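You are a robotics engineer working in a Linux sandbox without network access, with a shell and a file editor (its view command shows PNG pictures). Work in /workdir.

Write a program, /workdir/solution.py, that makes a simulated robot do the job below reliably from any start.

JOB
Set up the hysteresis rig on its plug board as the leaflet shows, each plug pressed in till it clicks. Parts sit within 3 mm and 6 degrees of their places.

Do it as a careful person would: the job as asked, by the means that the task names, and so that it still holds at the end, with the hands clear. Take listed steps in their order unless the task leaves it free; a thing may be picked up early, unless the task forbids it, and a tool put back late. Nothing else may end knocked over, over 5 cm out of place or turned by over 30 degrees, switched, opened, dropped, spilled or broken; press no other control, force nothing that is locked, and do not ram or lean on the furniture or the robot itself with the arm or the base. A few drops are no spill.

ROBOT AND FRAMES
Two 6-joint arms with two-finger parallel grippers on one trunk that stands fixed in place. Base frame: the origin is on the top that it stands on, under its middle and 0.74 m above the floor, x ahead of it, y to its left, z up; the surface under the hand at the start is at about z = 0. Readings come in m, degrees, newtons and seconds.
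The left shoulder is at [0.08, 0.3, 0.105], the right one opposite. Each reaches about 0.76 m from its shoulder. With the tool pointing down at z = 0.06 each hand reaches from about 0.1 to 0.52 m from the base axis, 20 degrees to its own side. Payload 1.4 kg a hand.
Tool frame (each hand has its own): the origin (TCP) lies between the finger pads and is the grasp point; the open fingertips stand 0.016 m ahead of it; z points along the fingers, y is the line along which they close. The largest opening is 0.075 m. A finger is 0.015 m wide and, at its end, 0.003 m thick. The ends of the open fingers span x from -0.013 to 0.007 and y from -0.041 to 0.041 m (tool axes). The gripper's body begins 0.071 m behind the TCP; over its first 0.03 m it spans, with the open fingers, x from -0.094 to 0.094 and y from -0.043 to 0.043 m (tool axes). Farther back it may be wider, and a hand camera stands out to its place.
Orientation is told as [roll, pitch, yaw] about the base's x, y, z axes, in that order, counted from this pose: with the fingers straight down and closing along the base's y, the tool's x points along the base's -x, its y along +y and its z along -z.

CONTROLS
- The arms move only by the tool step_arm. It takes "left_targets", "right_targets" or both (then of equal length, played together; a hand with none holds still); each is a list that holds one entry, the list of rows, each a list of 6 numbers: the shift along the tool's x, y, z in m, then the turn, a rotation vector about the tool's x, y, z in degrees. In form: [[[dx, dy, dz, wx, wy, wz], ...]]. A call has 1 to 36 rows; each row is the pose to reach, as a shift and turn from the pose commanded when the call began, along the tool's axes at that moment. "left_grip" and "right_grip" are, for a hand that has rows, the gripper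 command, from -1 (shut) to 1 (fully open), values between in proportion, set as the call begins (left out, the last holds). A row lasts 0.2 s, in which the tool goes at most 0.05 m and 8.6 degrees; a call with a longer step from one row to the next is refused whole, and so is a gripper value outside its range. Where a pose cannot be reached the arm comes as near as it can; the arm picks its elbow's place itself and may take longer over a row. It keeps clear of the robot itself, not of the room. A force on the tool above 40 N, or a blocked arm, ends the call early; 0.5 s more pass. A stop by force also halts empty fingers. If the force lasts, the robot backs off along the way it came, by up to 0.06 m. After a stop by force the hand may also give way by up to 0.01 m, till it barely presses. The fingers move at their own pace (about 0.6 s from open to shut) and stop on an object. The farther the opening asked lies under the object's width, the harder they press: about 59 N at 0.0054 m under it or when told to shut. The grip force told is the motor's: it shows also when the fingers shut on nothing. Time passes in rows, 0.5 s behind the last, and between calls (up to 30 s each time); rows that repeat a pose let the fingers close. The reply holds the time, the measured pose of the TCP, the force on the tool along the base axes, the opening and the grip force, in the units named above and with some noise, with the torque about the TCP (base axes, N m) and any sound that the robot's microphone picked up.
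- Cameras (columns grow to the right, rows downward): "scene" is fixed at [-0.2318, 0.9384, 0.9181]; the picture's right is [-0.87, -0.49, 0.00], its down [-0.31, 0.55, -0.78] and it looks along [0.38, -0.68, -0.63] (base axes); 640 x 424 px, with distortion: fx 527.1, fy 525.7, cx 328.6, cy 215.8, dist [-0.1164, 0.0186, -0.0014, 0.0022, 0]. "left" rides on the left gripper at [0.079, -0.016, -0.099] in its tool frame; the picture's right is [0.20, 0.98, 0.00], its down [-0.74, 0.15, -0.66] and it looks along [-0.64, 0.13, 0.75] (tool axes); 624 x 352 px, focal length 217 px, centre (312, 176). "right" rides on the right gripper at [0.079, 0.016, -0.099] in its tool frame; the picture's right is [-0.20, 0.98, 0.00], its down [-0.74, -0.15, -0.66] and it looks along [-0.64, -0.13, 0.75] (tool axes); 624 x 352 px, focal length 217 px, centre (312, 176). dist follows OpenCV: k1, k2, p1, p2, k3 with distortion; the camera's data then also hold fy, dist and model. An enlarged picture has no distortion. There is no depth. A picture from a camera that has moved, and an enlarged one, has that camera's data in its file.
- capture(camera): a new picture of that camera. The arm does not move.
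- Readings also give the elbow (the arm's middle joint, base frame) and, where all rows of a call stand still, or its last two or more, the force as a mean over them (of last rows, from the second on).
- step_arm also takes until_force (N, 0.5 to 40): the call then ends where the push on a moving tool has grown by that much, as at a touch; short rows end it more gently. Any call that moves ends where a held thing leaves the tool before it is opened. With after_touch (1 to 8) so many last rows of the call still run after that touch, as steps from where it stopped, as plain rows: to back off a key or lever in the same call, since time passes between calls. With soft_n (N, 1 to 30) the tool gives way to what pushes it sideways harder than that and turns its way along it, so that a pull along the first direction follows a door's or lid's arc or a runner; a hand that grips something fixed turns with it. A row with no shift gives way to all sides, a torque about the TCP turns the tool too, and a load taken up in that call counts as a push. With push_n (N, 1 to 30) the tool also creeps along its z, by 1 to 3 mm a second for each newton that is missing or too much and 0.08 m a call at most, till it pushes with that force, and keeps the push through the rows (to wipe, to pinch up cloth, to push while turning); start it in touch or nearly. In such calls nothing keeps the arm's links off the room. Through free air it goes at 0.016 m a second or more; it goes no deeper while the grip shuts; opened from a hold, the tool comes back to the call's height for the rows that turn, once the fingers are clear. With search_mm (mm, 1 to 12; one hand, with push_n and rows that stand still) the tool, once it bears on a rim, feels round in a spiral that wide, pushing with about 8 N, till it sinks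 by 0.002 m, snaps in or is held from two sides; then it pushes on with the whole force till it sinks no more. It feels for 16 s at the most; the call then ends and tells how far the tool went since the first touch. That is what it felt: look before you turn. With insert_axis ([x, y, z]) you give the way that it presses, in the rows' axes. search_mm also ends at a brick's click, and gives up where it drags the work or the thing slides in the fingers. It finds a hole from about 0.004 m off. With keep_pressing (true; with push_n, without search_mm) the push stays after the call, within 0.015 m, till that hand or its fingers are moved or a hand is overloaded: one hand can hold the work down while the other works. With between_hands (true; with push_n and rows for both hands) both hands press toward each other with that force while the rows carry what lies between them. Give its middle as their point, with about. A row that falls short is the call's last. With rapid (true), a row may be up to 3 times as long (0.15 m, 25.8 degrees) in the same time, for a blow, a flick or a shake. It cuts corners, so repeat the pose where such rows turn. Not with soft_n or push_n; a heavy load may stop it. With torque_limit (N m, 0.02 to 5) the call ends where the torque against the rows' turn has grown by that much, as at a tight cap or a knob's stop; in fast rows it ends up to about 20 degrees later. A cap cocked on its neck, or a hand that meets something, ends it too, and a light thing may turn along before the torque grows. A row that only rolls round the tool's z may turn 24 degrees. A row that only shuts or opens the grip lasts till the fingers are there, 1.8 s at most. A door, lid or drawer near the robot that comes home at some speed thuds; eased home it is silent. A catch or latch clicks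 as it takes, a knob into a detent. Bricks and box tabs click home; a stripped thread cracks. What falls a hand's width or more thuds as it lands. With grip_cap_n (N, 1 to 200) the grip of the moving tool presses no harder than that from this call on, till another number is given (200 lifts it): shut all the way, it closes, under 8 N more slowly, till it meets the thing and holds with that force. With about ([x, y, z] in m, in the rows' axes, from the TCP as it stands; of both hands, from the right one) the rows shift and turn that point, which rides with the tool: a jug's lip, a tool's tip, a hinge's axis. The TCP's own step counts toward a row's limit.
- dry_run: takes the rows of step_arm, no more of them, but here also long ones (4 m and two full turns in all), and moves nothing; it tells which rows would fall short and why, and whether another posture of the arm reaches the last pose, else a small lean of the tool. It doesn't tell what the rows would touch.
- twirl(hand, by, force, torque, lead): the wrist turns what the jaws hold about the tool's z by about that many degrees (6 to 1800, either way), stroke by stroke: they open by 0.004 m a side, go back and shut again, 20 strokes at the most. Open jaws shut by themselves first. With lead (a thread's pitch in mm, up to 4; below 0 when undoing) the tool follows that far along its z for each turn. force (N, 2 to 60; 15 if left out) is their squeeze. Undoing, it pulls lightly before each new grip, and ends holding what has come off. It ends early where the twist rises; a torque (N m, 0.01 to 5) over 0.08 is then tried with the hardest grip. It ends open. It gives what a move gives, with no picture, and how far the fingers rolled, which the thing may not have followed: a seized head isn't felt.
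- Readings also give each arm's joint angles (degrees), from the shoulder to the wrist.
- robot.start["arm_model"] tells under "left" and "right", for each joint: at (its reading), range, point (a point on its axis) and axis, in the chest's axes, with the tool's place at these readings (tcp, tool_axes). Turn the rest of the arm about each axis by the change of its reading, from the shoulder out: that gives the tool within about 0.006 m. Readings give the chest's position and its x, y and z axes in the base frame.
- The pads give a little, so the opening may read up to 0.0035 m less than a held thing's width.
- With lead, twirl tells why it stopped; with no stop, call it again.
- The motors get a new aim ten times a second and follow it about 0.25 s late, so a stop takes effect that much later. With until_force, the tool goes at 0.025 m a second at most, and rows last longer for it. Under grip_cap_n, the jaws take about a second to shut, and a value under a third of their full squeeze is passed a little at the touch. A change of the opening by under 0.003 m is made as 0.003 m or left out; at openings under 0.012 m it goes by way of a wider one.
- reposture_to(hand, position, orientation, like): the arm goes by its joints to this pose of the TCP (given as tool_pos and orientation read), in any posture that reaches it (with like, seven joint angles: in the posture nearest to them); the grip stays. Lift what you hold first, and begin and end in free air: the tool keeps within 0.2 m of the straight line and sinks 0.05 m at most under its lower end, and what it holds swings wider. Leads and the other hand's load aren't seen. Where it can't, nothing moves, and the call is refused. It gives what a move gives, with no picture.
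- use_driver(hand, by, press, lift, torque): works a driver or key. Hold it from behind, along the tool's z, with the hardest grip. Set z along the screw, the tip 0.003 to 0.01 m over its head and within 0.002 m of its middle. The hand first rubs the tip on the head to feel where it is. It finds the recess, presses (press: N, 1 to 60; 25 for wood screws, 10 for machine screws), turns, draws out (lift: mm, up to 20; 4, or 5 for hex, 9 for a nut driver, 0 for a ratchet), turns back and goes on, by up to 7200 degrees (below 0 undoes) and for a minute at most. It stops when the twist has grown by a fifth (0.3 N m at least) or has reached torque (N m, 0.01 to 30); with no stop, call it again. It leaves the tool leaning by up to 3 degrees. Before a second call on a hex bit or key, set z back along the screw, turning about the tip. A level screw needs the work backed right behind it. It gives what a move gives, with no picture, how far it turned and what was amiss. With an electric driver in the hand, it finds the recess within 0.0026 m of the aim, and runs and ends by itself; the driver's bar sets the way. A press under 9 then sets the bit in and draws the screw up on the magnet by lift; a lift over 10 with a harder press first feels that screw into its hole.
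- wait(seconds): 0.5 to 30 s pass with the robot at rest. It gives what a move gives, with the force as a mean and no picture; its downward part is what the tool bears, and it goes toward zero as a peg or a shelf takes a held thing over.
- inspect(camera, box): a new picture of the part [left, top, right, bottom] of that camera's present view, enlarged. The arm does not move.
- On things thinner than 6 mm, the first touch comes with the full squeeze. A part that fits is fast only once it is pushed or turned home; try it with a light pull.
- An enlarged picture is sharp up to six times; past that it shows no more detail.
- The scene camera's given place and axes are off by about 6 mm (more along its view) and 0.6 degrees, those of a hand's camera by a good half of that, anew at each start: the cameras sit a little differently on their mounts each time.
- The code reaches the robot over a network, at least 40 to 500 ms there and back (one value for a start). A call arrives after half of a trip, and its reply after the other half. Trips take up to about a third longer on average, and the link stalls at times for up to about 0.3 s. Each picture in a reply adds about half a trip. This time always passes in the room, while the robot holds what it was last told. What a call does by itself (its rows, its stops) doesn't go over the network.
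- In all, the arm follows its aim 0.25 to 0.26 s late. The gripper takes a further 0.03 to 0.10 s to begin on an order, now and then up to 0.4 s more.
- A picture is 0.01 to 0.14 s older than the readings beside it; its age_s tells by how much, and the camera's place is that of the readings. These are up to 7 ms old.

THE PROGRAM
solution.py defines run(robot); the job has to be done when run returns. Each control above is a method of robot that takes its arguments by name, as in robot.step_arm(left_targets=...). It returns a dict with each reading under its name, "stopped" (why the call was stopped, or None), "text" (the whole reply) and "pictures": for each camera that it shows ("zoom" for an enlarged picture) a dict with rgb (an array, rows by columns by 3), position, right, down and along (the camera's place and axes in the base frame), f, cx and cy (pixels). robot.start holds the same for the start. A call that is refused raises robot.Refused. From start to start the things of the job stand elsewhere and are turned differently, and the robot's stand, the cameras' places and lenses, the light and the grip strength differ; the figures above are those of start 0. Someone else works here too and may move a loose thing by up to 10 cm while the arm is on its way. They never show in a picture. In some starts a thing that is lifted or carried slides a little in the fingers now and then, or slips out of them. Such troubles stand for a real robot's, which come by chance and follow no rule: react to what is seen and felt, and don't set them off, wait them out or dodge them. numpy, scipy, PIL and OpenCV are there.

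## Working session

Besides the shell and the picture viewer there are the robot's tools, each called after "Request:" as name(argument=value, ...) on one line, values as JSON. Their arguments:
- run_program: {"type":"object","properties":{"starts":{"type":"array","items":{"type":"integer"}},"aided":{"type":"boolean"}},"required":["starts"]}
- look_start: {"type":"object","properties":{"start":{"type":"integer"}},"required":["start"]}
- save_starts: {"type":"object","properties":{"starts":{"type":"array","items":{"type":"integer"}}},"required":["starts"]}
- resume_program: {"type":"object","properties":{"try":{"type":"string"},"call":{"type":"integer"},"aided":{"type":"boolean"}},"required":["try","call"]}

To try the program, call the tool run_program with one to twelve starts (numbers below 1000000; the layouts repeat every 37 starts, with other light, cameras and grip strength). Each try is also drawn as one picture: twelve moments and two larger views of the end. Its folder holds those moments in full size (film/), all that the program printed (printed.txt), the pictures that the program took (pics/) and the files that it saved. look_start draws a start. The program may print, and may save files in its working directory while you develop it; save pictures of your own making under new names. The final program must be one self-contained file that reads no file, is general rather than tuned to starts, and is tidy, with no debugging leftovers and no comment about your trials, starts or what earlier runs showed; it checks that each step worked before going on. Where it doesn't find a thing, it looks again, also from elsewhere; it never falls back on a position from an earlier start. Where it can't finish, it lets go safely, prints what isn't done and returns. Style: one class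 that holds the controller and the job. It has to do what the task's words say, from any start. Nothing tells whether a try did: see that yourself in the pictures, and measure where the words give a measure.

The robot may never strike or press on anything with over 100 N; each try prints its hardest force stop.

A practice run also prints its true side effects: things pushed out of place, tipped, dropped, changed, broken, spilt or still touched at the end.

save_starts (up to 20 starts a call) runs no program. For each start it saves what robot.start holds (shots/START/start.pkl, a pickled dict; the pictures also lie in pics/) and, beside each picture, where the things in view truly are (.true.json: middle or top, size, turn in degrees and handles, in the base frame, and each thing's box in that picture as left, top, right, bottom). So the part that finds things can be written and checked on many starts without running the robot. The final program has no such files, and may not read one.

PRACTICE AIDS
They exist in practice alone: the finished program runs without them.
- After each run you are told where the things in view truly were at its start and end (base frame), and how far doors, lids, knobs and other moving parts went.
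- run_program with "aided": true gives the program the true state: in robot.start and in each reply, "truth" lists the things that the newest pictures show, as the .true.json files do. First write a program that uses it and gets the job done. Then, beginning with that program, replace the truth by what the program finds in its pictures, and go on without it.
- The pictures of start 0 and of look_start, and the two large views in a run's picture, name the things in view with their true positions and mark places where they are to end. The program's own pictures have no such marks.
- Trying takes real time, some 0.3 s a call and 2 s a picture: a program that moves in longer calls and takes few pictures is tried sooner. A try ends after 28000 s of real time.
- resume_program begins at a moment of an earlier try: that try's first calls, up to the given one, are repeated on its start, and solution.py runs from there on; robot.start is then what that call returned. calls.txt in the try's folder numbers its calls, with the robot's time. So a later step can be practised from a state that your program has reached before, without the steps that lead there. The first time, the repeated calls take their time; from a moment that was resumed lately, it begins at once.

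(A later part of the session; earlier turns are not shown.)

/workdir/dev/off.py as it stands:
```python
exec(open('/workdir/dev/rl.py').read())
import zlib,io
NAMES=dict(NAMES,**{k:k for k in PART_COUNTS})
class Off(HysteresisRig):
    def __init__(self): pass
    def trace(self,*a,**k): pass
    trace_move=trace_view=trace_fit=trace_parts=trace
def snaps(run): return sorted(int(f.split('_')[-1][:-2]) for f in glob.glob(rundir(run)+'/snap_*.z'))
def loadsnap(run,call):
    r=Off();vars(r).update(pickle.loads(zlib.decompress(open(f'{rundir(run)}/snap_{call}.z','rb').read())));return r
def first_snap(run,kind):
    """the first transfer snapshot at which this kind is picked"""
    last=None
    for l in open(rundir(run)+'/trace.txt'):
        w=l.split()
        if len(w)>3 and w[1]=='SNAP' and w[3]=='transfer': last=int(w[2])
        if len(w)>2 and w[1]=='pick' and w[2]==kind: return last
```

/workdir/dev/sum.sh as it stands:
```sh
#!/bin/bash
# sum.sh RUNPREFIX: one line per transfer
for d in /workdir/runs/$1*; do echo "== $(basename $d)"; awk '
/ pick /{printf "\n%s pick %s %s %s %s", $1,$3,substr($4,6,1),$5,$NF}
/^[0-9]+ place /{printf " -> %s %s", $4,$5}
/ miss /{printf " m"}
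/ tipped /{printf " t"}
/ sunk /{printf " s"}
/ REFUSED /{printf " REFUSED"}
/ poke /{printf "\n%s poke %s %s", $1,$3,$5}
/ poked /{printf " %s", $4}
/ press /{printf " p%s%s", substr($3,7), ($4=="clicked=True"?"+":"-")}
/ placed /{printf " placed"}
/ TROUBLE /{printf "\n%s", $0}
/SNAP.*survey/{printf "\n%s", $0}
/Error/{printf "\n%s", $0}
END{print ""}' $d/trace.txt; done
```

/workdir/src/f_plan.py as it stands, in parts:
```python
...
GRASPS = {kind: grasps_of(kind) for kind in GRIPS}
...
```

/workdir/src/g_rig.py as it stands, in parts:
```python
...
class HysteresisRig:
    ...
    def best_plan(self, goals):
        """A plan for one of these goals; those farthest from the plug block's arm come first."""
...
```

Request:
run_program(starts=[11,12,14,16,17,19,20,21,22,23,24])

```text
start 11: the program did not end by itself; ended at 218 s after 135 calls; force stops 0; side effects: none; picture: runs/038_start11/film.png
truly, at the start (base frame, m): plug board middle [0.375, 0.05, 0.019], turned -90.0 degrees; ferrite core middle [0.443, 0.365, 0.043], turned -70.0 degrees; red coil middle [0.323, 0.244, 0.026], turned 86.0 degrees; blue coil middle [0.431, 0.259, 0.028], turned 21.0 degrees; ferrite yoke middle [0.265, 0.377, 0.022], turned 127.0 degrees; fuse plug middle [0.206, -0.17, 0.009], turned -102.0 degrees; yellow resistor plug middle [0.289, -0.24, 0.027], turned -90.0 degrees; orange resistor plug middle [0.494, -0.225, 0.009], turned -172.0 degrees; capacitor plug middle [0.355, -0.188, 0.027], turned -90.0 degrees; link plug middle [0.289, -0.188, 0.027], turned -90.0 degrees; link plug middle [0.289, -0.292, 0.027], turned -90.0 degrees; link plug middle [0.411, -0.361, 0.009], turned -12.0 degrees; link plug middle [0.437, -0.135,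 0.009], turned -2.0 degrees; link plug middle [0.481, -0.313, 0.009], turned -94.0 degrees; plug block middle [0.355, -0.24, 0.01], turned -90.0 degrees; coil board middle [0.355, 0.34, 0.004], turned -90.0 degrees
truly, at the end (base frame, m): plug board middle [0.375, 0.05, 0.019], turned -90.0 degrees; ferrite core middle [0.443, 0.365, 0.043], turned -70.0 degrees; red coil middle [0.323, 0.244, 0.026], turned 86.0 degrees; blue coil middle [0.431, 0.259, 0.028], turned 21.0 degrees; ferrite yoke middle [0.265, 0.377, 0.022], turned 127.0 degrees; fuse plug middle [0.206, -0.17, 0.009], turned -102.0 degrees; yellow resistor plug middle [0.289, -0.24, 0.027], turned -90.0 degrees; orange resistor plug middle [0.494, -0.225, 0.009], turned -172.0 degrees; capacitor plug middle [0.355, -0.188, 0.027], turned -90.0 degrees; link plug middle [0.415, 0.142, 0.033], turned -90.0 degrees; link plug middle [0.323, 0.11, 0.033], turned -90.0 degrees; link plug middle [0.411, -0.361, 0.009], turned -12.0 degrees; link plug middle [0.437, -0.135, 0.009], turned -2.0 degrees; link plug middle [0.481, -0.313, 0.009], turned -94.0 degrees; coil board middle [0.355, 0.34, 0.004], turned -90.0 degrees; blue t-shirt middle [0.287, 0.623, 0.044], its own corners (two of the hem, then the upper outer ends) [[0.193, 0.614, 0.003], [0.297, 0.641, 0.002], [0.206, 0.494, 0.012], [0.218, 0.682, 0.001]], the middle of its top edge [0.397, 0.59, 0.005], 12% lying open

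start 12: the program ran to its end; ended at 1157 s after 659 calls; force stops 0; side effects: none; picture: runs/038_start12/film.png
truly, at the start (base frame, m): plug board middle [0.365, 0.06, 0.019], turned -90.0 degrees; ferrite core middle [0.301, 0.429, 0.043], turned -178.0 degrees; red coil middle [0.363, 0.312, 0.028], turned -99.0 degrees; blue coil middle [0.387, 0.426, 0.028], turned 172.0 degrees; ferrite yoke middle [0.257, 0.331, 0.019], turned 3.0 degrees; fuse plug middle [0.358, -0.299, 0.027], turned -87.0 degrees; yellow resistor plug middle [0.461, -0.363, 0.009], turned -1.0 degrees; orange resistor plug middle [0.48, -0.182, 0.009], turned 158.0 degrees; capacitor plug middle [0.322, -0.141, 0.009], turned -20.0 degrees; link plug middle [0.287, -0.198, 0.027], turned -87.0 degrees; link plug middle [0.219, -0.339, 0.009], turned -55.0 degrees; link plug middle [0.355, -0.247, 0.027], turned -87.0 degrees; link plug middle [0.421, -0.244, 0.027], turned -87.0 degrees; link plug middle [0.381, -0.138, 0.009], turned 89.0 degrees; coil board middle [0.365, 0.355, 0.004], turned -99.0 degrees; plug block middle [0.355, -0.247, 0.01], turned -87.0 degrees
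truly, at the end (base frame, m): plug board middle [0.365, 0.06, 0.019], turned -90.0 degrees; ferrite core middle [0.406, 0.059, 0.061], turned 90.0 degrees; red coil middle [0.406, 0.093, 0.066], turned 90.0 degrees; blue coil middle [0.407, 0.025, 0.066], turned 0.0 degrees; ferrite yoke middle [0.405, 0.059, 0.103], turned 90.0 degrees; fuse plug middle [0.404, 0.2, 0.034], turned 90.0 degrees; yellow resistor plug middle [0.312, 0.179, 0.033], turned -90.0 degrees; orange resistor plug middle [0.406, -0.08, 0.033], turned -90.0 degrees; capacitor plug middle [0.314, -0.061, 0.034], turned -90.0 degrees; link plug middle [0.404, 0.152, 0.033], turned -90.0 degrees; link plug middle [0.313, -0.001, 0.033], turned 90.0 degrees; link plug middle [0.313, 0.059, 0.034], turned 90.0 degrees; link plug middle [0.312, 0.119, 0.034], turned -90.0 degrees; link plug middle [0.406, -0.032, 0.034], turned -90.0 degrees; yellow lens cloth middle [0.28, -0.532, 0.022], its own corners [[0.246, -0.451, 0.001], [0.237, -0.524, 0.018], [0.296, -0.665, 0.001], [0.249, -0.548, 0.028]], 18% lying open; coil board middle [0.365, 0.355, 0.004], turned -99.0 degrees
The hysteresis rig is set up.
done 13 cpu 214

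start 14: the program ran to its end; ended at 893 s after 509 calls; force stops 0; side effects: none; picture: runs/038_start14/film.png
truly, at the start (base frame, m): plug board middle [0.27, 0.031, 0.019], turned -6.0 degrees; ferrite core middle [0.387, 0.277, 0.043], turned -51.0 degrees; red coil middle [0.234, 0.19, 0.025], turned 123.0 degrees; blue coil middle [0.278, 0.342, 0.028], turned -80.0 degrees; ferrite yoke middle [0.196, 0.297, 0.022], turned 97.0 degrees; fuse plug middle [0.275, -0.415, 0.009], turned 54.0 degrees; yellow resistor plug middle [0.409, -0.168, 0.009], turned -46.0 degrees; orange resistor plug middle [0.371, -0.238, 0.027], turned -90.0 degrees; capacitor plug middle [0.384, -0.42, 0.009], turned -27.0 degrees; link plug middle [0.155, -0.349, 0.009], turned 76.0 degrees; link plug middle [0.239, -0.342, 0.027], turned -90.0 degrees; link plug middle [0.225, -0.165, 0.009], turned -125.0 degrees; link plug middle [0.371, -0.29, 0.027], turned -90.0 degrees; link plug middle [0.371, -0.342, 0.027], turned -90.0 degrees; plug block middle [0.305, -0.29, 0.01], turned -90.0 degrees; coil board middle [0.281, 0.299, 0.004], turned -80.0 degrees
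truly, at the end (base frame, m): plug board middle [0.27, 0.031, 0.019], turned -6.0 degrees; ferrite core middle [0.387, 0.277, 0.043], turned -51.0 degrees; red coil middle [0.234, 0.19, 0.025], turned 123.0 degrees; blue coil middle [0.278, 0.342, 0.028], turned -80.0 degrees; ferrite yoke middle [0.196, 0.297, 0.022], turned 97.0 degrees; fuse plug middle [0.275, -0.415, 0.009], turned 54.0 degrees; yellow resistor plug middle [0.409, -0.168, 0.009], turned -46.0 degrees; orange resistor plug middle [0.371, -0.238, 0.027], turned -90.0 degrees; capacitor plug middle [0.384, -0.42, 0.009], turned -27.0 degrees; link plug middle [0.155, -0.349, 0.009], turned 76.0 degrees; link plug middle [0.183, 0.08, 0.033], turned -6.0 degrees; link plug middle [0.265, -0.021, 0.034], turned 174.0 degrees; link plug middle [0.366, 0.062, 0.033], turned -6.0 degrees; link plug middle [0.325, -0.027, 0.033], turned 174.0 degrees; plug block middle [0.306, -0.291, 0.01], turned -90.0 degrees; blue t-shirt middle [0.237, 0.573, 0.044], its own corners (two of the hem, then the upper outer ends) [[0.143, 0.564, 0.003], [0.247, 0.591, 0.002], [0.156, 0.444, 0.012], [0.168, 0.632, 0.001]], the middle of its top edge [0.347, 0.54, 0.005], 12% lying open
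Looking again: no way to bring the link plug
Looking again: no way to bring the link plug
Looking again: no way to bring the link plug
Looking again: no way to bring the link plug
Looking again: no way to bring the link plug
stopped for debugging
done 4 cpu 205

start 16: the program ran to its end; ended at 1144 s after 605 calls; force stops 0; side effects: none; picture: runs/038_start16/film.png
truly, at the start (base frame, m): plug board middle [0.293, -0.003, 0.019], turned -93.0 degrees; ferrite core middle [0.365, 0.24, 0.043], turned -128.0 degrees; red coil middle [0.346, 0.389, 0.026], turned -41.0 degrees; blue coil middle [0.257, 0.36, 0.028], turned 62.0 degrees; ferrite yoke middle [0.202, 0.235, 0.022], turned -137.0 degrees; fuse plug middle [0.268, -0.339, 0.027], turned -90.0 degrees; yellow resistor plug middle [0.129, -0.205, 0.009], turned -117.0 degrees; orange resistor plug middle [0.334, -0.235, 0.027], turned -90.0 degrees; capacitor plug middle [0.255, -0.417, 0.009], turned -155.0 degrees; link plug middle [0.202, -0.235, 0.027], turned -90.0 degrees; link plug middle [0.202, -0.339, 0.027], turned -90.0 degrees; link plug middle [0.268, -0.287, 0.027], turned -90.0 degrees; link plug middle [0.334, -0.287, 0.027], turned -90.0 degrees; link plug middle [0.334, -0.339, 0.027], turned -90.0 degrees; hysteresis rig leaflet middle [0.526, -0.179, 0.133], turned -90.0 degrees; plug block middle [0.268, -0.287, 0.01], turned -90.0 degrees
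truly, at the end (base frame, m): plug board middle [0.293, -0.003, 0.019], turned -93.0 degrees; ferrite core middle [0.332, -0.006, 0.061], turned 87.0 degrees; red coil middle [0.334, 0.028, 0.066], turned 87.0 degrees; blue coil middle [0.331, -0.04, 0.066], turned -3.0 degrees; ferrite yoke middle [0.333, -0.007, 0.103], turned 86.0 degrees; fuse plug middle [0.341, 0.134, 0.033], turned 87.0 degrees; yellow resistor plug middle [0.248, 0.119, 0.033], turned 87.0 degrees; orange resistor plug middle [0.325, -0.146, 0.033], turned -93.0 degrees; capacitor plug middle [0.234, -0.12, 0.033], turned -93.0 degrees; link plug middle [0.241, 0.0, 0.033], turned -93.0 degrees; link plug middle [0.238, -0.06, 0.033], turned -93.0 degrees; link plug middle [0.245, 0.06, 0.033], turned -93.0 degrees; link plug middle [0.339, 0.086, 0.033], turned -93.0 degrees; link plug middle [0.328, -0.098, 0.033], turned -93.0 degrees; blue t-shirt middle [0.187, 0.573, 0.044], its own corners (two of the hem, then the upper outer ends) [[0.093, 0.564, 0.003], [0.197, 0.591, 0.002], [0.106, 0.444, 0.012], [0.118, 0.632, 0.001]], the middle of its top edge [0.297, 0.54, 0.005], 12% lying open; yellow lens cloth middle [0.18, -0.582, 0.022], its own corners [[0.146, -0.501, 0.001], [0.137, -0.574, 0.018], [0.196, -0.715, 0.001], [0.149, -0.598, 0.028]], 18% lying open
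Looking again: the arm fell short
The hysteresis rig is set up.
done 13 cpu 140

start 17: the program ran to its end; ended at 859 s after 610 calls; force stops 0; side effects: none; picture: runs/038_start17/film.png
truly, at the start (base frame, m): plug board middle [0.271, -0.051, 0.019], turned -133.0 degrees; ferrite core middle [0.406, 0.268, 0.043], turned 1.0 degrees; red coil middle [0.306, 0.204, 0.028], turned -96.0 degrees; blue coil middle [0.365, 0.34, 0.026], turned 18.0 degrees; ferrite yoke middle [0.274, 0.305, 0.022], turned 28.0 degrees; fuse plug middle [0.305, -0.392, 0.027], turned -90.0 degrees; yellow resistor plug middle [0.239, -0.34, 0.027], turned -90.0 degrees; capacitor plug middle [0.305, -0.288, 0.027], turned -90.0 degrees; link plug middle [0.239, -0.288, 0.027], turned -90.0 degrees; link plug middle [0.239, -0.392, 0.027], turned -90.0 degrees; link plug middle [0.305, -0.34, 0.027], turned -90.0 degrees; link plug middle [0.447, -0.33, 0.009], turned -7.0 degrees; link plug middle [0.418, -0.461, 0.009], turned 105.0 degrees; plug block middle [0.305, -0.34, 0.01], turned -90.0 degrees; coil board middle [0.306, 0.247, 0.004], turned -96.0 degrees; hysteresis rig leaflet middle [0.573, -0.273, 0.133], turned -92.0 degrees
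truly, at the end (base frame, m): plug board middle [0.271, -0.051, 0.019], turned -133.0 degrees; red coil middle [0.306, 0.204, 0.028], turned -96.0 degrees; ferrite yoke middle [0.274, 0.305, 0.022], turned 28.0 degrees; fuse plug middle [0.395, 0.025, 0.034], turned 47.0 degrees; yellow resistor plug middle [0.314, 0.072, 0.033], turned 47.0 degrees; orange resistor plug middle [0.353, -0.187, 0.009], turned 83.0 degrees; capacitor plug middle [0.152, -0.105, 0.034], turned 47.0 degrees; link plug middle [0.363, -0.011, 0.034], turned -133.0 degrees; link plug middle [0.233, -0.016, 0.034], turned 47.0 degrees; link plug middle [0.273, 0.028, 0.033], turned 47.0 degrees; link plug middle [0.237, -0.145, 0.034], turned -133.0 degrees; link plug middle [0.192, -0.06, 0.033], turned -133.0 degrees; plug block middle [0.305, -0.341, 0.01], turned -90.0 degrees; blue t-shirt middle [0.237, 0.523, 0.044], its own corners (two of the hem, then the upper outer ends) [[0.143, 0.514, 0.003], [0.247, 0.541, 0.002], [0.156, 0.394, 0.012], [0.168, 0.582, 0.001]], the middle of its top edge [0.347, 0.49, 0.005], 12% lying open; hysteresis rig leaflet middle [0.573, -0.273, 0.133], turned -92.0 degrees; coil board middle [0.306, 0.247, 0.004], turned -96.0 degrees
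Looking again: the orange resistor plug is not where it was
Looking again: the arm fell short
Looking again: the arm fell short
Looking again: the arm fell short
Looking again: a part had to be put aside
stopped for debugging
done 8 cpu 194

start 19: the program ran to its end; ended at 1591 s after 776 calls; force stops 0; side effects: none; picture: runs/038_start19/film.png
truly, at the start (base frame, m): plug board middle [0.263, 0.034, 0.019], turned -23.0 degrees; ferrite core middle [0.363, 0.378, 0.043], turned -68.0 degrees; red coil middle [0.328, 0.297, 0.028], turned -96.0 degrees; ferrite yoke middle [0.242, 0.282, 0.019], turned -86.0 degrees; fuse plug middle [0.382, -0.356, 0.009], turned 58.0 degrees; yellow resistor plug middle [0.281, -0.363, 0.009], turned 72.0 degrees; orange resistor plug middle [0.439, -0.254, 0.009], turned 1.0 degrees; capacitor plug middle [0.305, -0.188, 0.027], turned -90.0 degrees; link plug middle [0.32, -0.119, 0.009], turned 138.0 degrees; link plug middle [0.157, -0.263, 0.009], turned 50.0 degrees; link plug middle [0.179, -0.171, 0.009], turned 89.0 degrees; link plug middle [0.371, -0.24, 0.027], turned -90.0 degrees; link plug middle [0.371, -0.292, 0.027], turned -90.0 degrees; coil board middle [0.327, 0.34, 0.004], turned -96.0 degrees; plug block middle [0.305, -0.24, 0.01], turned -90.0 degrees; hysteresis rig leaflet middle [0.564, -0.223, 0.133], turned -90.0 degrees
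truly, at the end (base frame, m): plug board middle [0.263, 0.034, 0.019], turned -23.0 degrees; ferrite core middle [0.279, 0.071, 0.061], turned -23.0 degrees; red coil middle [0.247, 0.085, 0.066], turned 157.0 degrees; blue coil middle [0.31, 0.059, 0.066], turned 157.0 degrees; ferrite yoke middle [0.279, 0.071, 0.103], turned -23.0 degrees; fuse plug middle [0.149, 0.125, 0.033], turned -23.0 degrees; yellow resistor plug middle [0.132, 0.032, 0.034], turned -23.0 degrees; orange resistor plug middle [0.407, 0.017, 0.033], turned -23.0 degrees; capacitor plug middle [0.353, -0.061, 0.034], turned -23.0 degrees; link plug middle [0.242, -0.014, 0.033], turned 157.0 degrees; link plug middle [0.187, 0.009, 0.034], turned -23.0 degrees; link plug middle [0.298, -0.037, 0.033], turned 157.0 degrees; link plug middle [0.193, 0.106, 0.033], turned -23.0 degrees; link plug middle [0.363, 0.035, 0.033], turned 157.0 degrees; yellow lens cloth middle [0.23, -0.532, 0.021], its own corners [[0.196, -0.45, 0.001], [0.187, -0.524, 0.018], [0.246, -0.665, 0.001], [0.199, -0.549, 0.028]], 18% lying open; coil board middle [0.328, 0.34, 0.004], turned -96.0 degrees
Looking again: the fuse plug has slid in the fingers
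The hysteresis rig is set up.
done 13 cpu 293

start 20: the program ran to its end; ended at 825 s after 511 calls; force stops 0; side effects: none; picture: runs/038_start20/film.png
truly, at the start (base frame, m): plug board middle [0.318, -0.055, 0.019], turned 166.0 degrees; ferrite core middle [0.422, 0.329, 0.043], turned 155.0 degrees; red coil middle [0.437, 0.185, 0.026], turned 16.0 degrees; blue coil middle [0.438, 0.261, 0.028], turned 100.0 degrees; ferrite yoke middle [0.251, 0.194, 0.014], turned 76.0 degrees; fuse plug middle [0.354, -0.385, 0.027], turned -104.0 degrees; yellow resistor plug middle [0.302, -0.319, 0.027], turned -104.0 degrees; orange resistor plug middle [0.443, -0.299, 0.027], turned -104.0 degrees; capacitor plug middle [0.378, -0.284, 0.027], turned -104.0 degrees; link plug middle [0.227, -0.431, 0.009], turned -90.0 degrees; link plug middle [0.327, -0.475, 0.009], turned 155.0 degrees; link plug middle [0.366, -0.334, 0.027], turned -104.0 degrees; link plug middle [0.43, -0.35, 0.027], turned -104.0 degrees; link plug middle [0.418, -0.4, 0.027], turned -104.0 degrees; coil board middle [0.431, 0.283, 0.004], turned -95.0 degrees; plug block middle [0.366, -0.334, 0.01], turned -104.0 degrees
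truly, at the end (base frame, m): plug board middle [0.318, -0.055, 0.019], turned 166.0 degrees; ferrite core middle [0.309, -0.094, 0.061], turned 166.0 degrees; red coil middle [0.341, -0.103, 0.066], turned 76.0 degrees; blue coil middle [0.276, -0.086, 0.066], turned -14.0 degrees; ferrite yoke middle [0.308, -0.094, 0.103], turned -14.0 degrees; fuse plug middle [0.444, -0.129, 0.034], turned 166.0 degrees; yellow resistor plug middle [0.447, -0.034, 0.033], turned -14.0 degrees; orange resistor plug middle [0.172, -0.06, 0.034], turned -14.0 degrees; capacitor plug middle [0.214, 0.024, 0.034], turned -14.0 degrees; link plug middle [0.219, -0.072, 0.034], turned 166.0 degrees; link plug middle [0.273, 0.01, 0.033], turned 166.0 degrees; link plug middle [0.389, -0.02, 0.033], turned -14.0 degrees; link plug middle [0.331, -0.005, 0.034], turned 166.0 degrees; link plug middle [0.397, -0.117, 0.034], turned 166.0 degrees; blue t-shirt middle [0.287, 0.523, 0.044], its own corners (two of the hem, then the upper outer ends) [[0.193, 0.514, 0.003], [0.297, 0.541, 0.002], [0.206, 0.394, 0.012], [0.218, 0.582, 0.001]], the middle of its top edge [0.397, 0.49, 0.005], 12% lying open; plug block middle [0.366, -0.334, 0.01], turned -104.0 degrees
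The hysteresis rig is set up.
done 13 cpu 108

start 21: the program ran to its end; ended at 1006 s after 690 calls; force stops 0; side effects: none; picture: runs/038_start21/film.png
truly, at the start (base frame, m): plug board middle [0.282, 0.107, 0.019], turned -91.0 degrees; ferrite core middle [0.341, 0.33, 0.043], turned -131.0 degrees; red coil middle [0.222, 0.37, 0.028], turned 53.0 degrees; blue coil middle [0.278, 0.458, 0.028], turned -75.0 degrees; ferrite yoke middle [0.154, 0.478, 0.014], turned 28.0 degrees; fuse plug middle [0.255, -0.242, 0.027], turned -90.0 degrees; yellow resistor plug middle [0.128, -0.174, 0.009], turned 153.0 degrees; orange resistor plug middle [0.321, -0.138, 0.027], turned -90.0 degrees; capacitor plug middle [0.255, -0.138, 0.027], turned -90.0 degrees; link plug middle [0.189, -0.138, 0.027], turned -90.0 degrees; link plug middle [0.189, -0.242, 0.027], turned -90.0 degrees; link plug middle [0.317, -0.323, 0.009], turned -121.0 degrees; link plug middle [0.164, -0.086, 0.009], turned -179.0 degrees; link plug middle [0.321, -0.242, 0.027], turned -90.0 degrees; coil board middle [0.255, 0.39, 0.004], turned -90.0 degrees; plug block middle [0.255, -0.19, 0.01], turned -90.0 degrees
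truly, at the end (base frame, m): plug board middle [0.282, 0.107, 0.019], turned -91.0 degrees; ferrite core middle [0.321, 0.106, 0.061], turned 89.0 degrees; red coil middle [0.322, 0.14, 0.066], turned -91.0 degrees; blue coil middle [0.321, 0.072, 0.066], turned 89.0 degrees; ferrite yoke middle [0.322, 0.106, 0.103], turned -91.0 degrees; fuse plug middle [0.326, 0.246, 0.034], turned 89.0 degrees; yellow resistor plug middle [0.233, 0.228, 0.033], turned -91.0 degrees; orange resistor plug middle [0.318, -0.034, 0.034], turned -91.0 degrees; link plug middle [0.324, 0.198, 0.033], turned -91.0 degrees; link plug middle [0.23, 0.108, 0.033], turned -91.0 degrees; link plug middle [0.319, 0.014, 0.034], turned 89.0 degrees; link plug middle [0.228, 0.048, 0.033], turned -91.0 degrees; link plug middle [0.231, 0.168, 0.033], turned -91.0 degrees; yellow lens cloth middle [0.182, -0.48, 0.019], its own corners [[0.143, -0.4, 0.001], [0.141, -0.474, 0.021], [0.197, -0.615, 0.001], [0.149, -0.496, 0.028]], 19% lying open; coil board middle [0.255, 0.39, 0.004], turned -90.0 degrees; blue t-shirt middle [0.187, 0.673, 0.044], its own corners (two of the hem, then the upper outer ends) [[0.093, 0.664, 0.003], [0.197, 0.691, 0.002], [0.106, 0.544, 0.012], [0.118, 0.732, 0.001]], the middle of its top edge [0.297, 0.64, 0.005], 12% lying open
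Looking again: there is no free way
Looking again: the yellow resistor plug has slid in the fingers
The hysteresis rig is set up.
done 13 cpu 209

start 22: the program ran to its end; ended at 1556 s after 868 calls; force stops 0; side effects: none; picture: runs/038_start22/film.png
truly, at the start (base frame, m): plug board middle [0.334, 0.111, 0.019], turned -89.0 degrees; ferrite core middle [0.361, 0.438, 0.043], turned 89.0 degrees; red coil middle [0.384, 0.339, 0.028], turned -70.0 degrees; blue coil middle [0.306, 0.416, 0.028], turned -73.0 degrees; ferrite yoke middle [0.229, 0.383, 0.022], turned -83.0 degrees; fuse plug middle [0.305, -0.242, 0.027], turned -90.0 degrees; yellow resistor plug middle [0.239, -0.19, 0.027], turned -90.0 degrees; orange resistor plug middle [0.2, -0.084, 0.009], turned 25.0 degrees; capacitor plug middle [0.363, -0.077, 0.009], turned 173.0 degrees; link plug middle [0.255, -0.081, 0.009], turned 87.0 degrees; link plug middle [0.239, -0.242, 0.027], turned -90.0 degrees; link plug middle [0.305, -0.19, 0.027], turned -90.0 degrees; link plug middle [0.366, -0.315, 0.009], turned -74.0 degrees; link plug middle [0.25, -0.313, 0.009], turned -94.0 degrees; coil board middle [0.296, 0.391, 0.004], turned -83.0 degrees; plug block middle [0.305, -0.19, 0.01], turned -90.0 degrees
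truly, at the end (base frame, m): plug board middle [0.334, 0.111, 0.019], turned -89.0 degrees; red coil middle [0.373, 0.145, 0.066], turned -89.0 degrees; blue coil middle [0.373, 0.077, 0.066], turned 91.0 degrees; ferrite yoke middle [0.374, 0.111, 0.103], turned 91.0 degrees; fuse plug middle [0.373, 0.252, 0.034], turned 91.0 degrees; yellow resistor plug middle [0.281, 0.231, 0.033], turned -89.0 degrees; orange resistor plug middle [0.375, -0.028, 0.034], turned -89.0 degrees; capacitor plug middle [0.284, -0.009, 0.033], turned -89.0 degrees; link plug middle [0.283, 0.051, 0.033], turned -89.0 degrees; link plug middle [0.282, 0.171, 0.033], turned 91.0 degrees; link plug middle [0.373, 0.204, 0.033], turned -89.0 degrees; link plug middle [0.282, 0.111, 0.033], turned 91.0 degrees; link plug middle [0.375, 0.02, 0.034], turned -89.0 degrees; yellow lens cloth middle [0.23, -0.482, 0.022], its own corners [[0.196, -0.401, 0.001], [0.187, -0.474, 0.018], [0.246, -0.615, 0.001], [0.199, -0.498, 0.028]], 18% lying open; coil board middle [0.296, 0.391, 0.004], turned -83.0 degrees; blue t-shirt middle [0.237, 0.673, 0.044], its own corners (two of the hem, then the upper outer ends) [[0.143, 0.664, 0.003], [0.247, 0.691, 0.002], [0.156, 0.544, 0.012], [0.168, 0.732, 0.001]], the middle of its top edge [0.347, 0.64, 0.005], 12% lying open
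Looking again: something is in the way of the capacitor plug
Looking again: something is in the way of the capacitor plug
Looking again: a part had to be put aside
The hysteresis rig is set up.
done 13 cpu 337

start 23: the program did not end by itself; ended at 218 s after 149 calls; force stops 0; side effects: none; picture: runs/038_start23/film.png
truly, at the start (base frame, m): plug board middle [0.257, 0.011, 0.019], turned 162.0 degrees; ferrite core middle [0.404, 0.362, 0.043], turned -104.0 degrees; red coil middle [0.301, 0.276, 0.028], turned -167.0 degrees; blue coil middle [0.306, 0.373, 0.028], turned -27.0 degrees; ferrite yoke middle [0.314, 0.206, 0.022], turned -11.0 degrees; fuse plug middle [0.172, -0.386, 0.009], turned -88.0 degrees; yellow resistor plug middle [0.31, -0.176, 0.009], turned 113.0 degrees; orange resistor plug middle [0.373, -0.256, 0.027], turned -94.0 degrees; capacitor plug middle [0.379, -0.185, 0.009], turned -56.0 degrees; link plug middle [0.241, -0.247, 0.027], turned -94.0 degrees; link plug middle [0.443, -0.36, 0.009], turned 98.0 degrees; link plug middle [0.213, -0.185, 0.009], turned 2.0 degrees; link plug middle [0.369, -0.308, 0.027], turned -94.0 degrees; link plug middle [0.366, -0.359, 0.027], turned -94.0 degrees; coil board middle [0.314, 0.29, 0.004], turned -86.0 degrees; plug block middle [0.303, -0.303, 0.01], turned -94.0 degrees
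truly, at the end (base frame, m): plug board middle [0.257, 0.011, 0.019], turned 162.0 degrees; ferrite core middle [0.404, 0.362, 0.043], turned -104.0 degrees; red coil middle [0.301, 0.276, 0.028], turned -167.0 degrees; blue coil middle [0.306, 0.373, 0.028], turned -27.0 degrees; ferrite yoke middle [0.314, 0.206, 0.022], turned -11.0 degrees; fuse plug middle [0.172, -0.386, 0.009], turned -88.0 degrees; yellow resistor plug middle [0.31, -0.176, 0.009], turned 113.0 degrees; orange resistor plug middle [0.373, -0.256, 0.027], turned -94.0 degrees; capacitor plug middle [0.379, -0.185, 0.009], turned -56.0 degrees; link plug middle [0.216, 0.078, 0.034], turned -18.0 degrees; link plug middle [0.443, -0.36, 0.009], turned 98.0 degrees; link plug middle [0.213, -0.185, 0.009], turned 2.0 degrees; link plug middle [0.273, 0.06, 0.033], turned -18.0 degrees; link plug middle [0.33, 0.042, 0.033], turned 162.0 degrees; blue t-shirt middle [0.237, 0.573, 0.044], its own corners (two of the hem, then the upper outer ends) [[0.143, 0.564, 0.003], [0.247, 0.591, 0.002], [0.156, 0.444, 0.012], [0.168, 0.632, 0.001]], the middle of its top edge [0.347, 0.54, 0.005], 12% lying open; coil board middle [0.314, 0.29, 0.004], turned -86.0 degrees

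start 24: the program ran to its end; ended at 978 s after 679 calls; force stops 0; side effects: none; picture: runs/038_start24/film.png
truly, at the start (base frame, m): plug board middle [0.271, -0.022, 0.019], turned 3.0 degrees; ferrite core middle [0.376, 0.152, 0.043], turned -4.0 degrees; red coil middle [0.404, 0.319, 0.024], turned -130.0 degrees; blue coil middle [0.234, 0.268, 0.028], turned 105.0 degrees; ferrite yoke middle [0.196, 0.147, 0.017], turned 149.0 degrees; fuse plug middle [0.149, -0.327, 0.009], turned 158.0 degrees; orange resistor plug middle [0.371, -0.288, 0.027], turned -90.0 degrees; capacitor plug middle [0.305, -0.288, 0.027], turned -90.0 degrees; link plug middle [0.239, -0.288, 0.027], turned -90.0 degrees; link plug middle [0.419, -0.468, 0.009], turned -175.0 degrees; link plug middle [0.305, -0.34, 0.027], turned -90.0 degrees; link plug middle [0.371, -0.34, 0.027], turned -90.0 degrees; link plug middle [0.371, -0.392, 0.027], turned -90.0 degrees; plug block middle [0.305, -0.34, 0.01], turned -90.0 degrees; hysteresis rig leaflet middle [0.563, -0.224, 0.133], turned -91.0 degrees; coil board middle [0.285, 0.218, 0.004], turned -94.0 degrees
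truly, at the end (base frame, m): plug board middle [0.271, -0.022, 0.019], turned 3.0 degrees; ferrite core middle [0.269, 0.018, 0.061], turned 3.0 degrees; red coil middle [0.235, 0.016, 0.066], turned -177.0 degrees; blue coil middle [0.303, 0.019, 0.066], turned 93.0 degrees; ferrite yoke middle [0.269, 0.018, 0.103], turned 2.0 degrees; fuse plug middle [0.129, 0.011, 0.034], turned 3.0 degrees; yellow resistor plug middle [0.153, -0.08, 0.034], turned 3.0 degrees; orange resistor plug middle [0.409, 0.025, 0.033], turned 3.0 degrees; capacitor plug middle [0.393, -0.068, 0.033], turned -177.0 degrees; link plug middle [0.361, 0.023, 0.033], turned -177.0 degrees; link plug middle [0.213, -0.077, 0.034], turned -177.0 degrees; link plug middle [0.273, -0.074, 0.034], turned 3.0 degrees; link plug middle [0.333, -0.07, 0.033], turned -177.0 degrees; link plug middle [0.177, 0.014, 0.033], turned -177.0 degrees; blue t-shirt middle [0.237, 0.523, 0.044], its own corners (two of the hem, then the upper outer ends) [[0.143, 0.514, 0.003], [0.247, 0.541, 0.002], [0.156, 0.394, 0.012], [0.168, 0.582, 0.001]], the middle of its top edge [0.347, 0.49, 0.005], 12% lying open; plug block middle [0.304, -0.34, 0.01], turned -90.0 degrees
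Looking again: the arm was stopped: stopped in row 4 (left hand): the held thing left the tool; the commanded pose is now the measured one
The hysteresis rig is set up.
done 13 cpu 165
```

```bash
cd /workdir && cp -r src old/src_038; for s in 11 23; do ls runs/038_start$s | tr '\n' ' '; cat runs/038_start$s/printed.txt; tail -3 runs/038_start$s/trace.txt | cut -c1-200; tail -2 runs/038_start$s/calls.txt | cut -c1-200; done; free -m; cat /sys/fs/cgroup/memory.events /sys/fs/cgroup/memory.max /sys/fs/cgroup/memory.peak 2>/dev/null; dmesg 2>/dev/null | tail -5; df -h /workdir | tail -1
```

```text
calls.txt film film.png pics printed.txt snap_0.z snap_106.z snap_117.z snap_135.z snap_81.z snap_92.z solution.py trace.txt 216   move r 1 T [ 0.4  0.8  0.2 -0.  -0.   0.1] F [-1.6 -4.3 -2.2] w50.1  
218   move r 5  [ 0.3  0.1 -0.6 -0.2 -0.  -0.4] F [4.7 6.9 1.5] w50.1  
218 placed link on=board goal=True clicked=True miss=[ 0. -0.  0.  0.  0.  0.]
134 216.2 s step_arm
135 217.9 s step_arm
calls.txt film film.png pics printed.txt snap_0.z snap_104.z snap_114.z snap_126.z snap_136.z snap_149.z snap_81.z snap_91.z solution.py trace.txt 217   move r 1 T [0.  0.2 0.2 0.1 0.1 0.2] F [-0.5 -0.2  0.2] w32.1  
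218   move r 5  [ 0.6  0.7 -2.7 -0.   0.2  0.2] F [ 0.1  0.8 -2. ] w32.1  
218 placed link on=board goal=True clicked=True miss=[0. 0. 0. 0. 0. 0.]
148 216.7 s step_arm
149 218.4 s step_arm
               total        used        free      shared  buff/cache   available
Mem:            3984         325        3711          13         141        3658
Swap:              0           0           0
/dev/vda        252G  6.3G   75G   8% /
```

```bash
cd /workdir && for s in 12 16 17 19 20 21 22 24; do bash dev/sum.sh 038_start$s | grep -E "==|TROUBLE|REFUSED|poke|m m m m|t t t" | cut -c1-160; done; grep -B3 "TROUBLE the arm fell short" runs/038_start1[67]/trace.txt -h | cut -c1-420
```

```text
== 038_start12
153 pick link r cost=2.37 on=block -> cost=1.66 on=board m m m m m m p32- placed
252 poke link cost=1 p12+ height=1.18
807 pick green r cost=6.05 on=None -> cost=4.89 on=block m m m m m m m placed
== 038_start16
772 TROUBLE the arm fell short
== 038_start17
542 TROUBLE the orange resistor plug is not where it was
650 TROUBLE the arm fell short
753 TROUBLE the arm fell short
760 TROUBLE the arm fell short
859 TROUBLE a part had to be put aside
== 038_start19
733 pick white r cost=5.59 on=None -> cost=1.9 on=board m m m m m m m m m m m m REFUSED -> cost=11.2 on=None
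905 TROUBLE the fuse plug has slid in the fingers
== 038_start20
== 038_start21
500 TROUBLE there is no free way
643 TROUBLE the yellow resistor plug has slid in the fingers
== 038_start22
868 TROUBLE something is in the way of the capacitor plug
1028 TROUBLE something is in the way of the capacitor plug
1160 TROUBLE a part had to be put aside
== 038_start24
502 pick white r cost=2.32 on=block -> cost=1.01 on=board m m m m p28+ placed
704 TROUBLE the arm was stopped: stopped in row 4 (left hand): the held thing left the tool; the commanded pose is now the measured one
777 pick red l cost=4.01 on=None -> cost=3.19 on=board t t t placed
768   pict 144 l [-0.7  0.2  0.8  0.2 -0.1 -0. ]
768  fit 144 held(0.00) red 0.47 n127 c0.33 [-0.   0.1  0.  -0.1  0.  -0.1]
772   move l 4  [ 2.9 -0.6 15.9 -0.6 -1.8 -0.3] F [-5.8  3.6 23.4] w42.6  
772 TROUBLE the arm fell short
--
649   pict 189 r [ 0.1 -0.8  0.1 -0.7 -0.2 -0.2]
649  fit 189 held(0.05) orange 0.66 n35 c1.00 [-0.4 -0.5  0.2 -0.2  0.   0. ]
650   move r 4  [-4.9  3.5 17.4  2.2  1.9 -1.3] F [  8.9 -10.   32.7] w35.1  
650 TROUBLE the arm fell short
--
751   pict 244 r [-1.2 -0.5  1.7  0.2  0.2  0.3]
751  fit 244 held(-0.08) orange 0.66 n35 c1.00 [-1.3  1.5 -0.4 -0.1 -0.1 -0.2]
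753   move r 4  [-4.3  7.5 21.1  4.5  2.3 -0.3] F [ 3.3 -8.2 24.2] w35.1  
753 TROUBLE the arm fell short
--
755   move r 4  [-3.8  8.4 -1.6  1.8  1.   0.4] F [ 0.5 -0.5 13.6] w35.1  
755 SNAP 519 survey
760   move r 18  [ 2.1  0.1 27.  -6.4 -3.8 -0.2] F [ 0.3  1.  -1. ] w35.1  
760 TROUBLE the arm fell short
```

```bash
cd /workdir && export OMP_NUM_THREADS=1; cat > /tmp/m.py <<'E'
exec(open('/workdir/dev/off.py').read())
import resource
print(resource.getrusage(0).ru_maxrss/1e3)
r=loadsnap('038_start11',135);t=time.time();p=r.best_plan([g for g in r.steps[0] if not g.part]);print(p.cost,time.time()-t,resource.getrusage(0).ru_maxrss/1e3,len(GRASPS['link'].tool))
E
python /tmp/m.py; grep -h " place " runs/038_start16/trace.txt | awk '$1>740 && $1<775' | cut -c1-200; grep -h -E " place | parts " runs/038_start17/trace.txt | awk '$1>600' | cut -c1-420;  awk '$1>=850 && $1<=868' runs/038_start22/trace.txt | cut -c1-200 | grep -v pict; grep -h -E " place | parts " runs/038_start22/trace.txt | awk '$1>870 && $1<1030' | cut -c1-420; grep -h " fit " runs/038_start22/trace.txt | awk '$1>1015 && $1<1030'
```

```text
174.188
10.391415142331322 40.25631618499756 815.06 688
760 place red cost=5.73 on=None goal=False pose=[312 -89  46] z[0. 0. 1.] x[ 0.9 -0.3  0. ] tool=[309 -88  63] z[ 0.5 -0.2 -0.9] x[-0.8  0.3 -0.5]
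615 parts link^:0.88[364  -3  40] link^:0.73[ 244 -142   40] link^:0.77[274  33  40] link^:0.82[235 -12  40] link^:0.79[195 -57  40] white^:0.70[396  34  40] yellow^:0.88[313  79  40] green^:0.84[ 156 -103   40] core:0.78[401 279  43] yoke:0.66[266 312  22] red:0.64[301 212  28] blue:0.59[357 349  26] orange:0.73[ 221 -111   41]
646 place orange cost=9.63 on=None goal=False pose=[ 238 -136   35] z[-0.8  0.6  0. ] x[ 0. -0.  1.] tool=[ 229 -128   45] z[-0.3  0.2 -0.9] x[-0.7  0.6  0.4]
723 parts link^:0.88[365  -3  40] link^:0.73[ 244 -142   40] link^:0.77[274  33  40] link^:0.82[235 -12  40] link^:0.79[196 -57  40] white^:0.70[396  33  40] yellow^:0.88[314  79  40] green^:0.84[ 156 -103   40] orange:0.73[   0    0 1014] core:0.74[402 279  44] yoke:0.68[267 312  22] red:0.65[302 211  28] blue:0.62[358 349  27]
723 place orange cost=9.62 on=None goal=False pose=[279  36  35] z[-0.5  0.9  0. ] x[ 0. -0.  1.] tool=[273  46  45] z[-0.2  0.3 -0.9] x[-0.5  0.8  0.4]
829 parts link^:0.88[365  -3  40] link^:0.73[ 244 -142   40] link^:0.77[275  33  40] link^:0.82[235 -12  40] link^:0.79[196 -58  40] white^:0.70[396  33  40] yellow^:0.88[314  78  40] green^:0.84[ 157 -103   40] orange:0.73[   0    0 1014] core:0.75[402 279  44] yoke:0.65[267 311  22] red:0.64[302 211  28] blue:0.60[359 349  27]
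850   move l 22  [ 0.7  0.6  1.4 -0.1 -0.4  0.2] F [ 0.7 -1.4  0.8] w50.1  
850  fit 158  green 0.76 n40 c1.00 [-2.   1.6  0.6 -0.   0.1 -0.1]
852   move l 3  [ 0.1  1.7 -2.6  0.4  0.2  0.1] F [ 1.2 -1.6  0.3] w50.1  
852  fit 159  green 0.66 n30 c1.00 [-0.6 -1.8  0.6 -0.  -0.   0.1]
854   move l 2  [ 0.3 -0.2  0.6  0.1  0.1 -0.1] F [-3.8  5.1 -1.7] w50.1  
855   move l 4 T [-0.2  0.2  0.9  0.1  0.1 -0.1] F [0.1 0.  1.1] w50.1  
855  fit 160  green 0.75 n23 c1.00 [-0.6 -0.1 -0.1 -0.   0.  -0.1]
857   move l 1 T [-0.6 -0.6 -0.   0.   0.  -0.3] F [ 2.7 -2.1  0.1] w35.1  
859   move l 4  [ 0.7 -2.3  1.7 -0.3 -0.2 -0.2] F [-5.7  6.8 -2.4] w35.1  
859  fit 161 held(0.18) green 0.63 n54 c0.74 [0.3 1.  2.8 3.1 0.3 0.1]
859 place green cost=10.1 on=None goal=False pose=[225 -46   9] z[-0.9 -0.4  0. ] x[0. 0. 1.] tool=[211 -52  21] z[ 0.2  0.1 -1. ] x[-0.9 -0.4 -0.2]
865   move l 18  [-0.4  0.4 -2.1  0.1  0.2 -0.1] F [ 2.3 -3.9  0.5] w35.1  
865  fit 162 held(0.02) green 0.69 n54 c1.00 [-0.4  0.7  0.1 -0.2  0.3 -0.1]
867   move l 4  [-0.6  0.8 10.5 -0.6  0.  -0.2] F [-0.4 -0.6 18.7] w35.1  
868   move l 4 T [-0.5  1.1  9.2 -0.2 -0.6 -0. ] F [-2.5  3.  22.9] w35.1  
868 TROUBLE something is in the way of the capacitor plug
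962 parts link^:0.75[368 211  40] link^:0.76[374  27  40] link^:0.74[277 176  40] link^:0.77[279 116  40] link^:0.66[281  56  40] white^:0.76[367 259  40] yellow^:0.87[275 236  40] orange^:0.73[376 -21  40] green:0.71[   0    0 1014] core:0.59[352 447  43] yoke:0.63[220 388  22] blue:0.56[298 423  28] red:0.46[375 348  28]
999 parts link^:0.75[368 211  40] link^:0.76[374  27  40] link^:0.74[277 176  40] link^:0.77[279 116  40] link^:0.66[281  56  40] white^:0.76[367 259  40] yellow^:0.87[275 236  40] orange^:0.73[376 -21  40] green:0.71[   0    0 1014] core:0.59[352 447  43] yoke:0.63[220 388  22] blue:0.56[298 423  28] red:0.62[377 348  27]
999 place green cost=10.1 on=None goal=False pose=[196  -4   9] z[-0.8 -0.6  0. ] x[0. 0. 1.] tool=[185 -14  20] z[ 0.1  0.1 -1. ] x[-0.8 -0.6 -0.2]
1024  fit 220 held(0.13) green 0.51 n54 c1.00 [-0.4  0.2  1.9  0.5 -0.5 -0. ]
```

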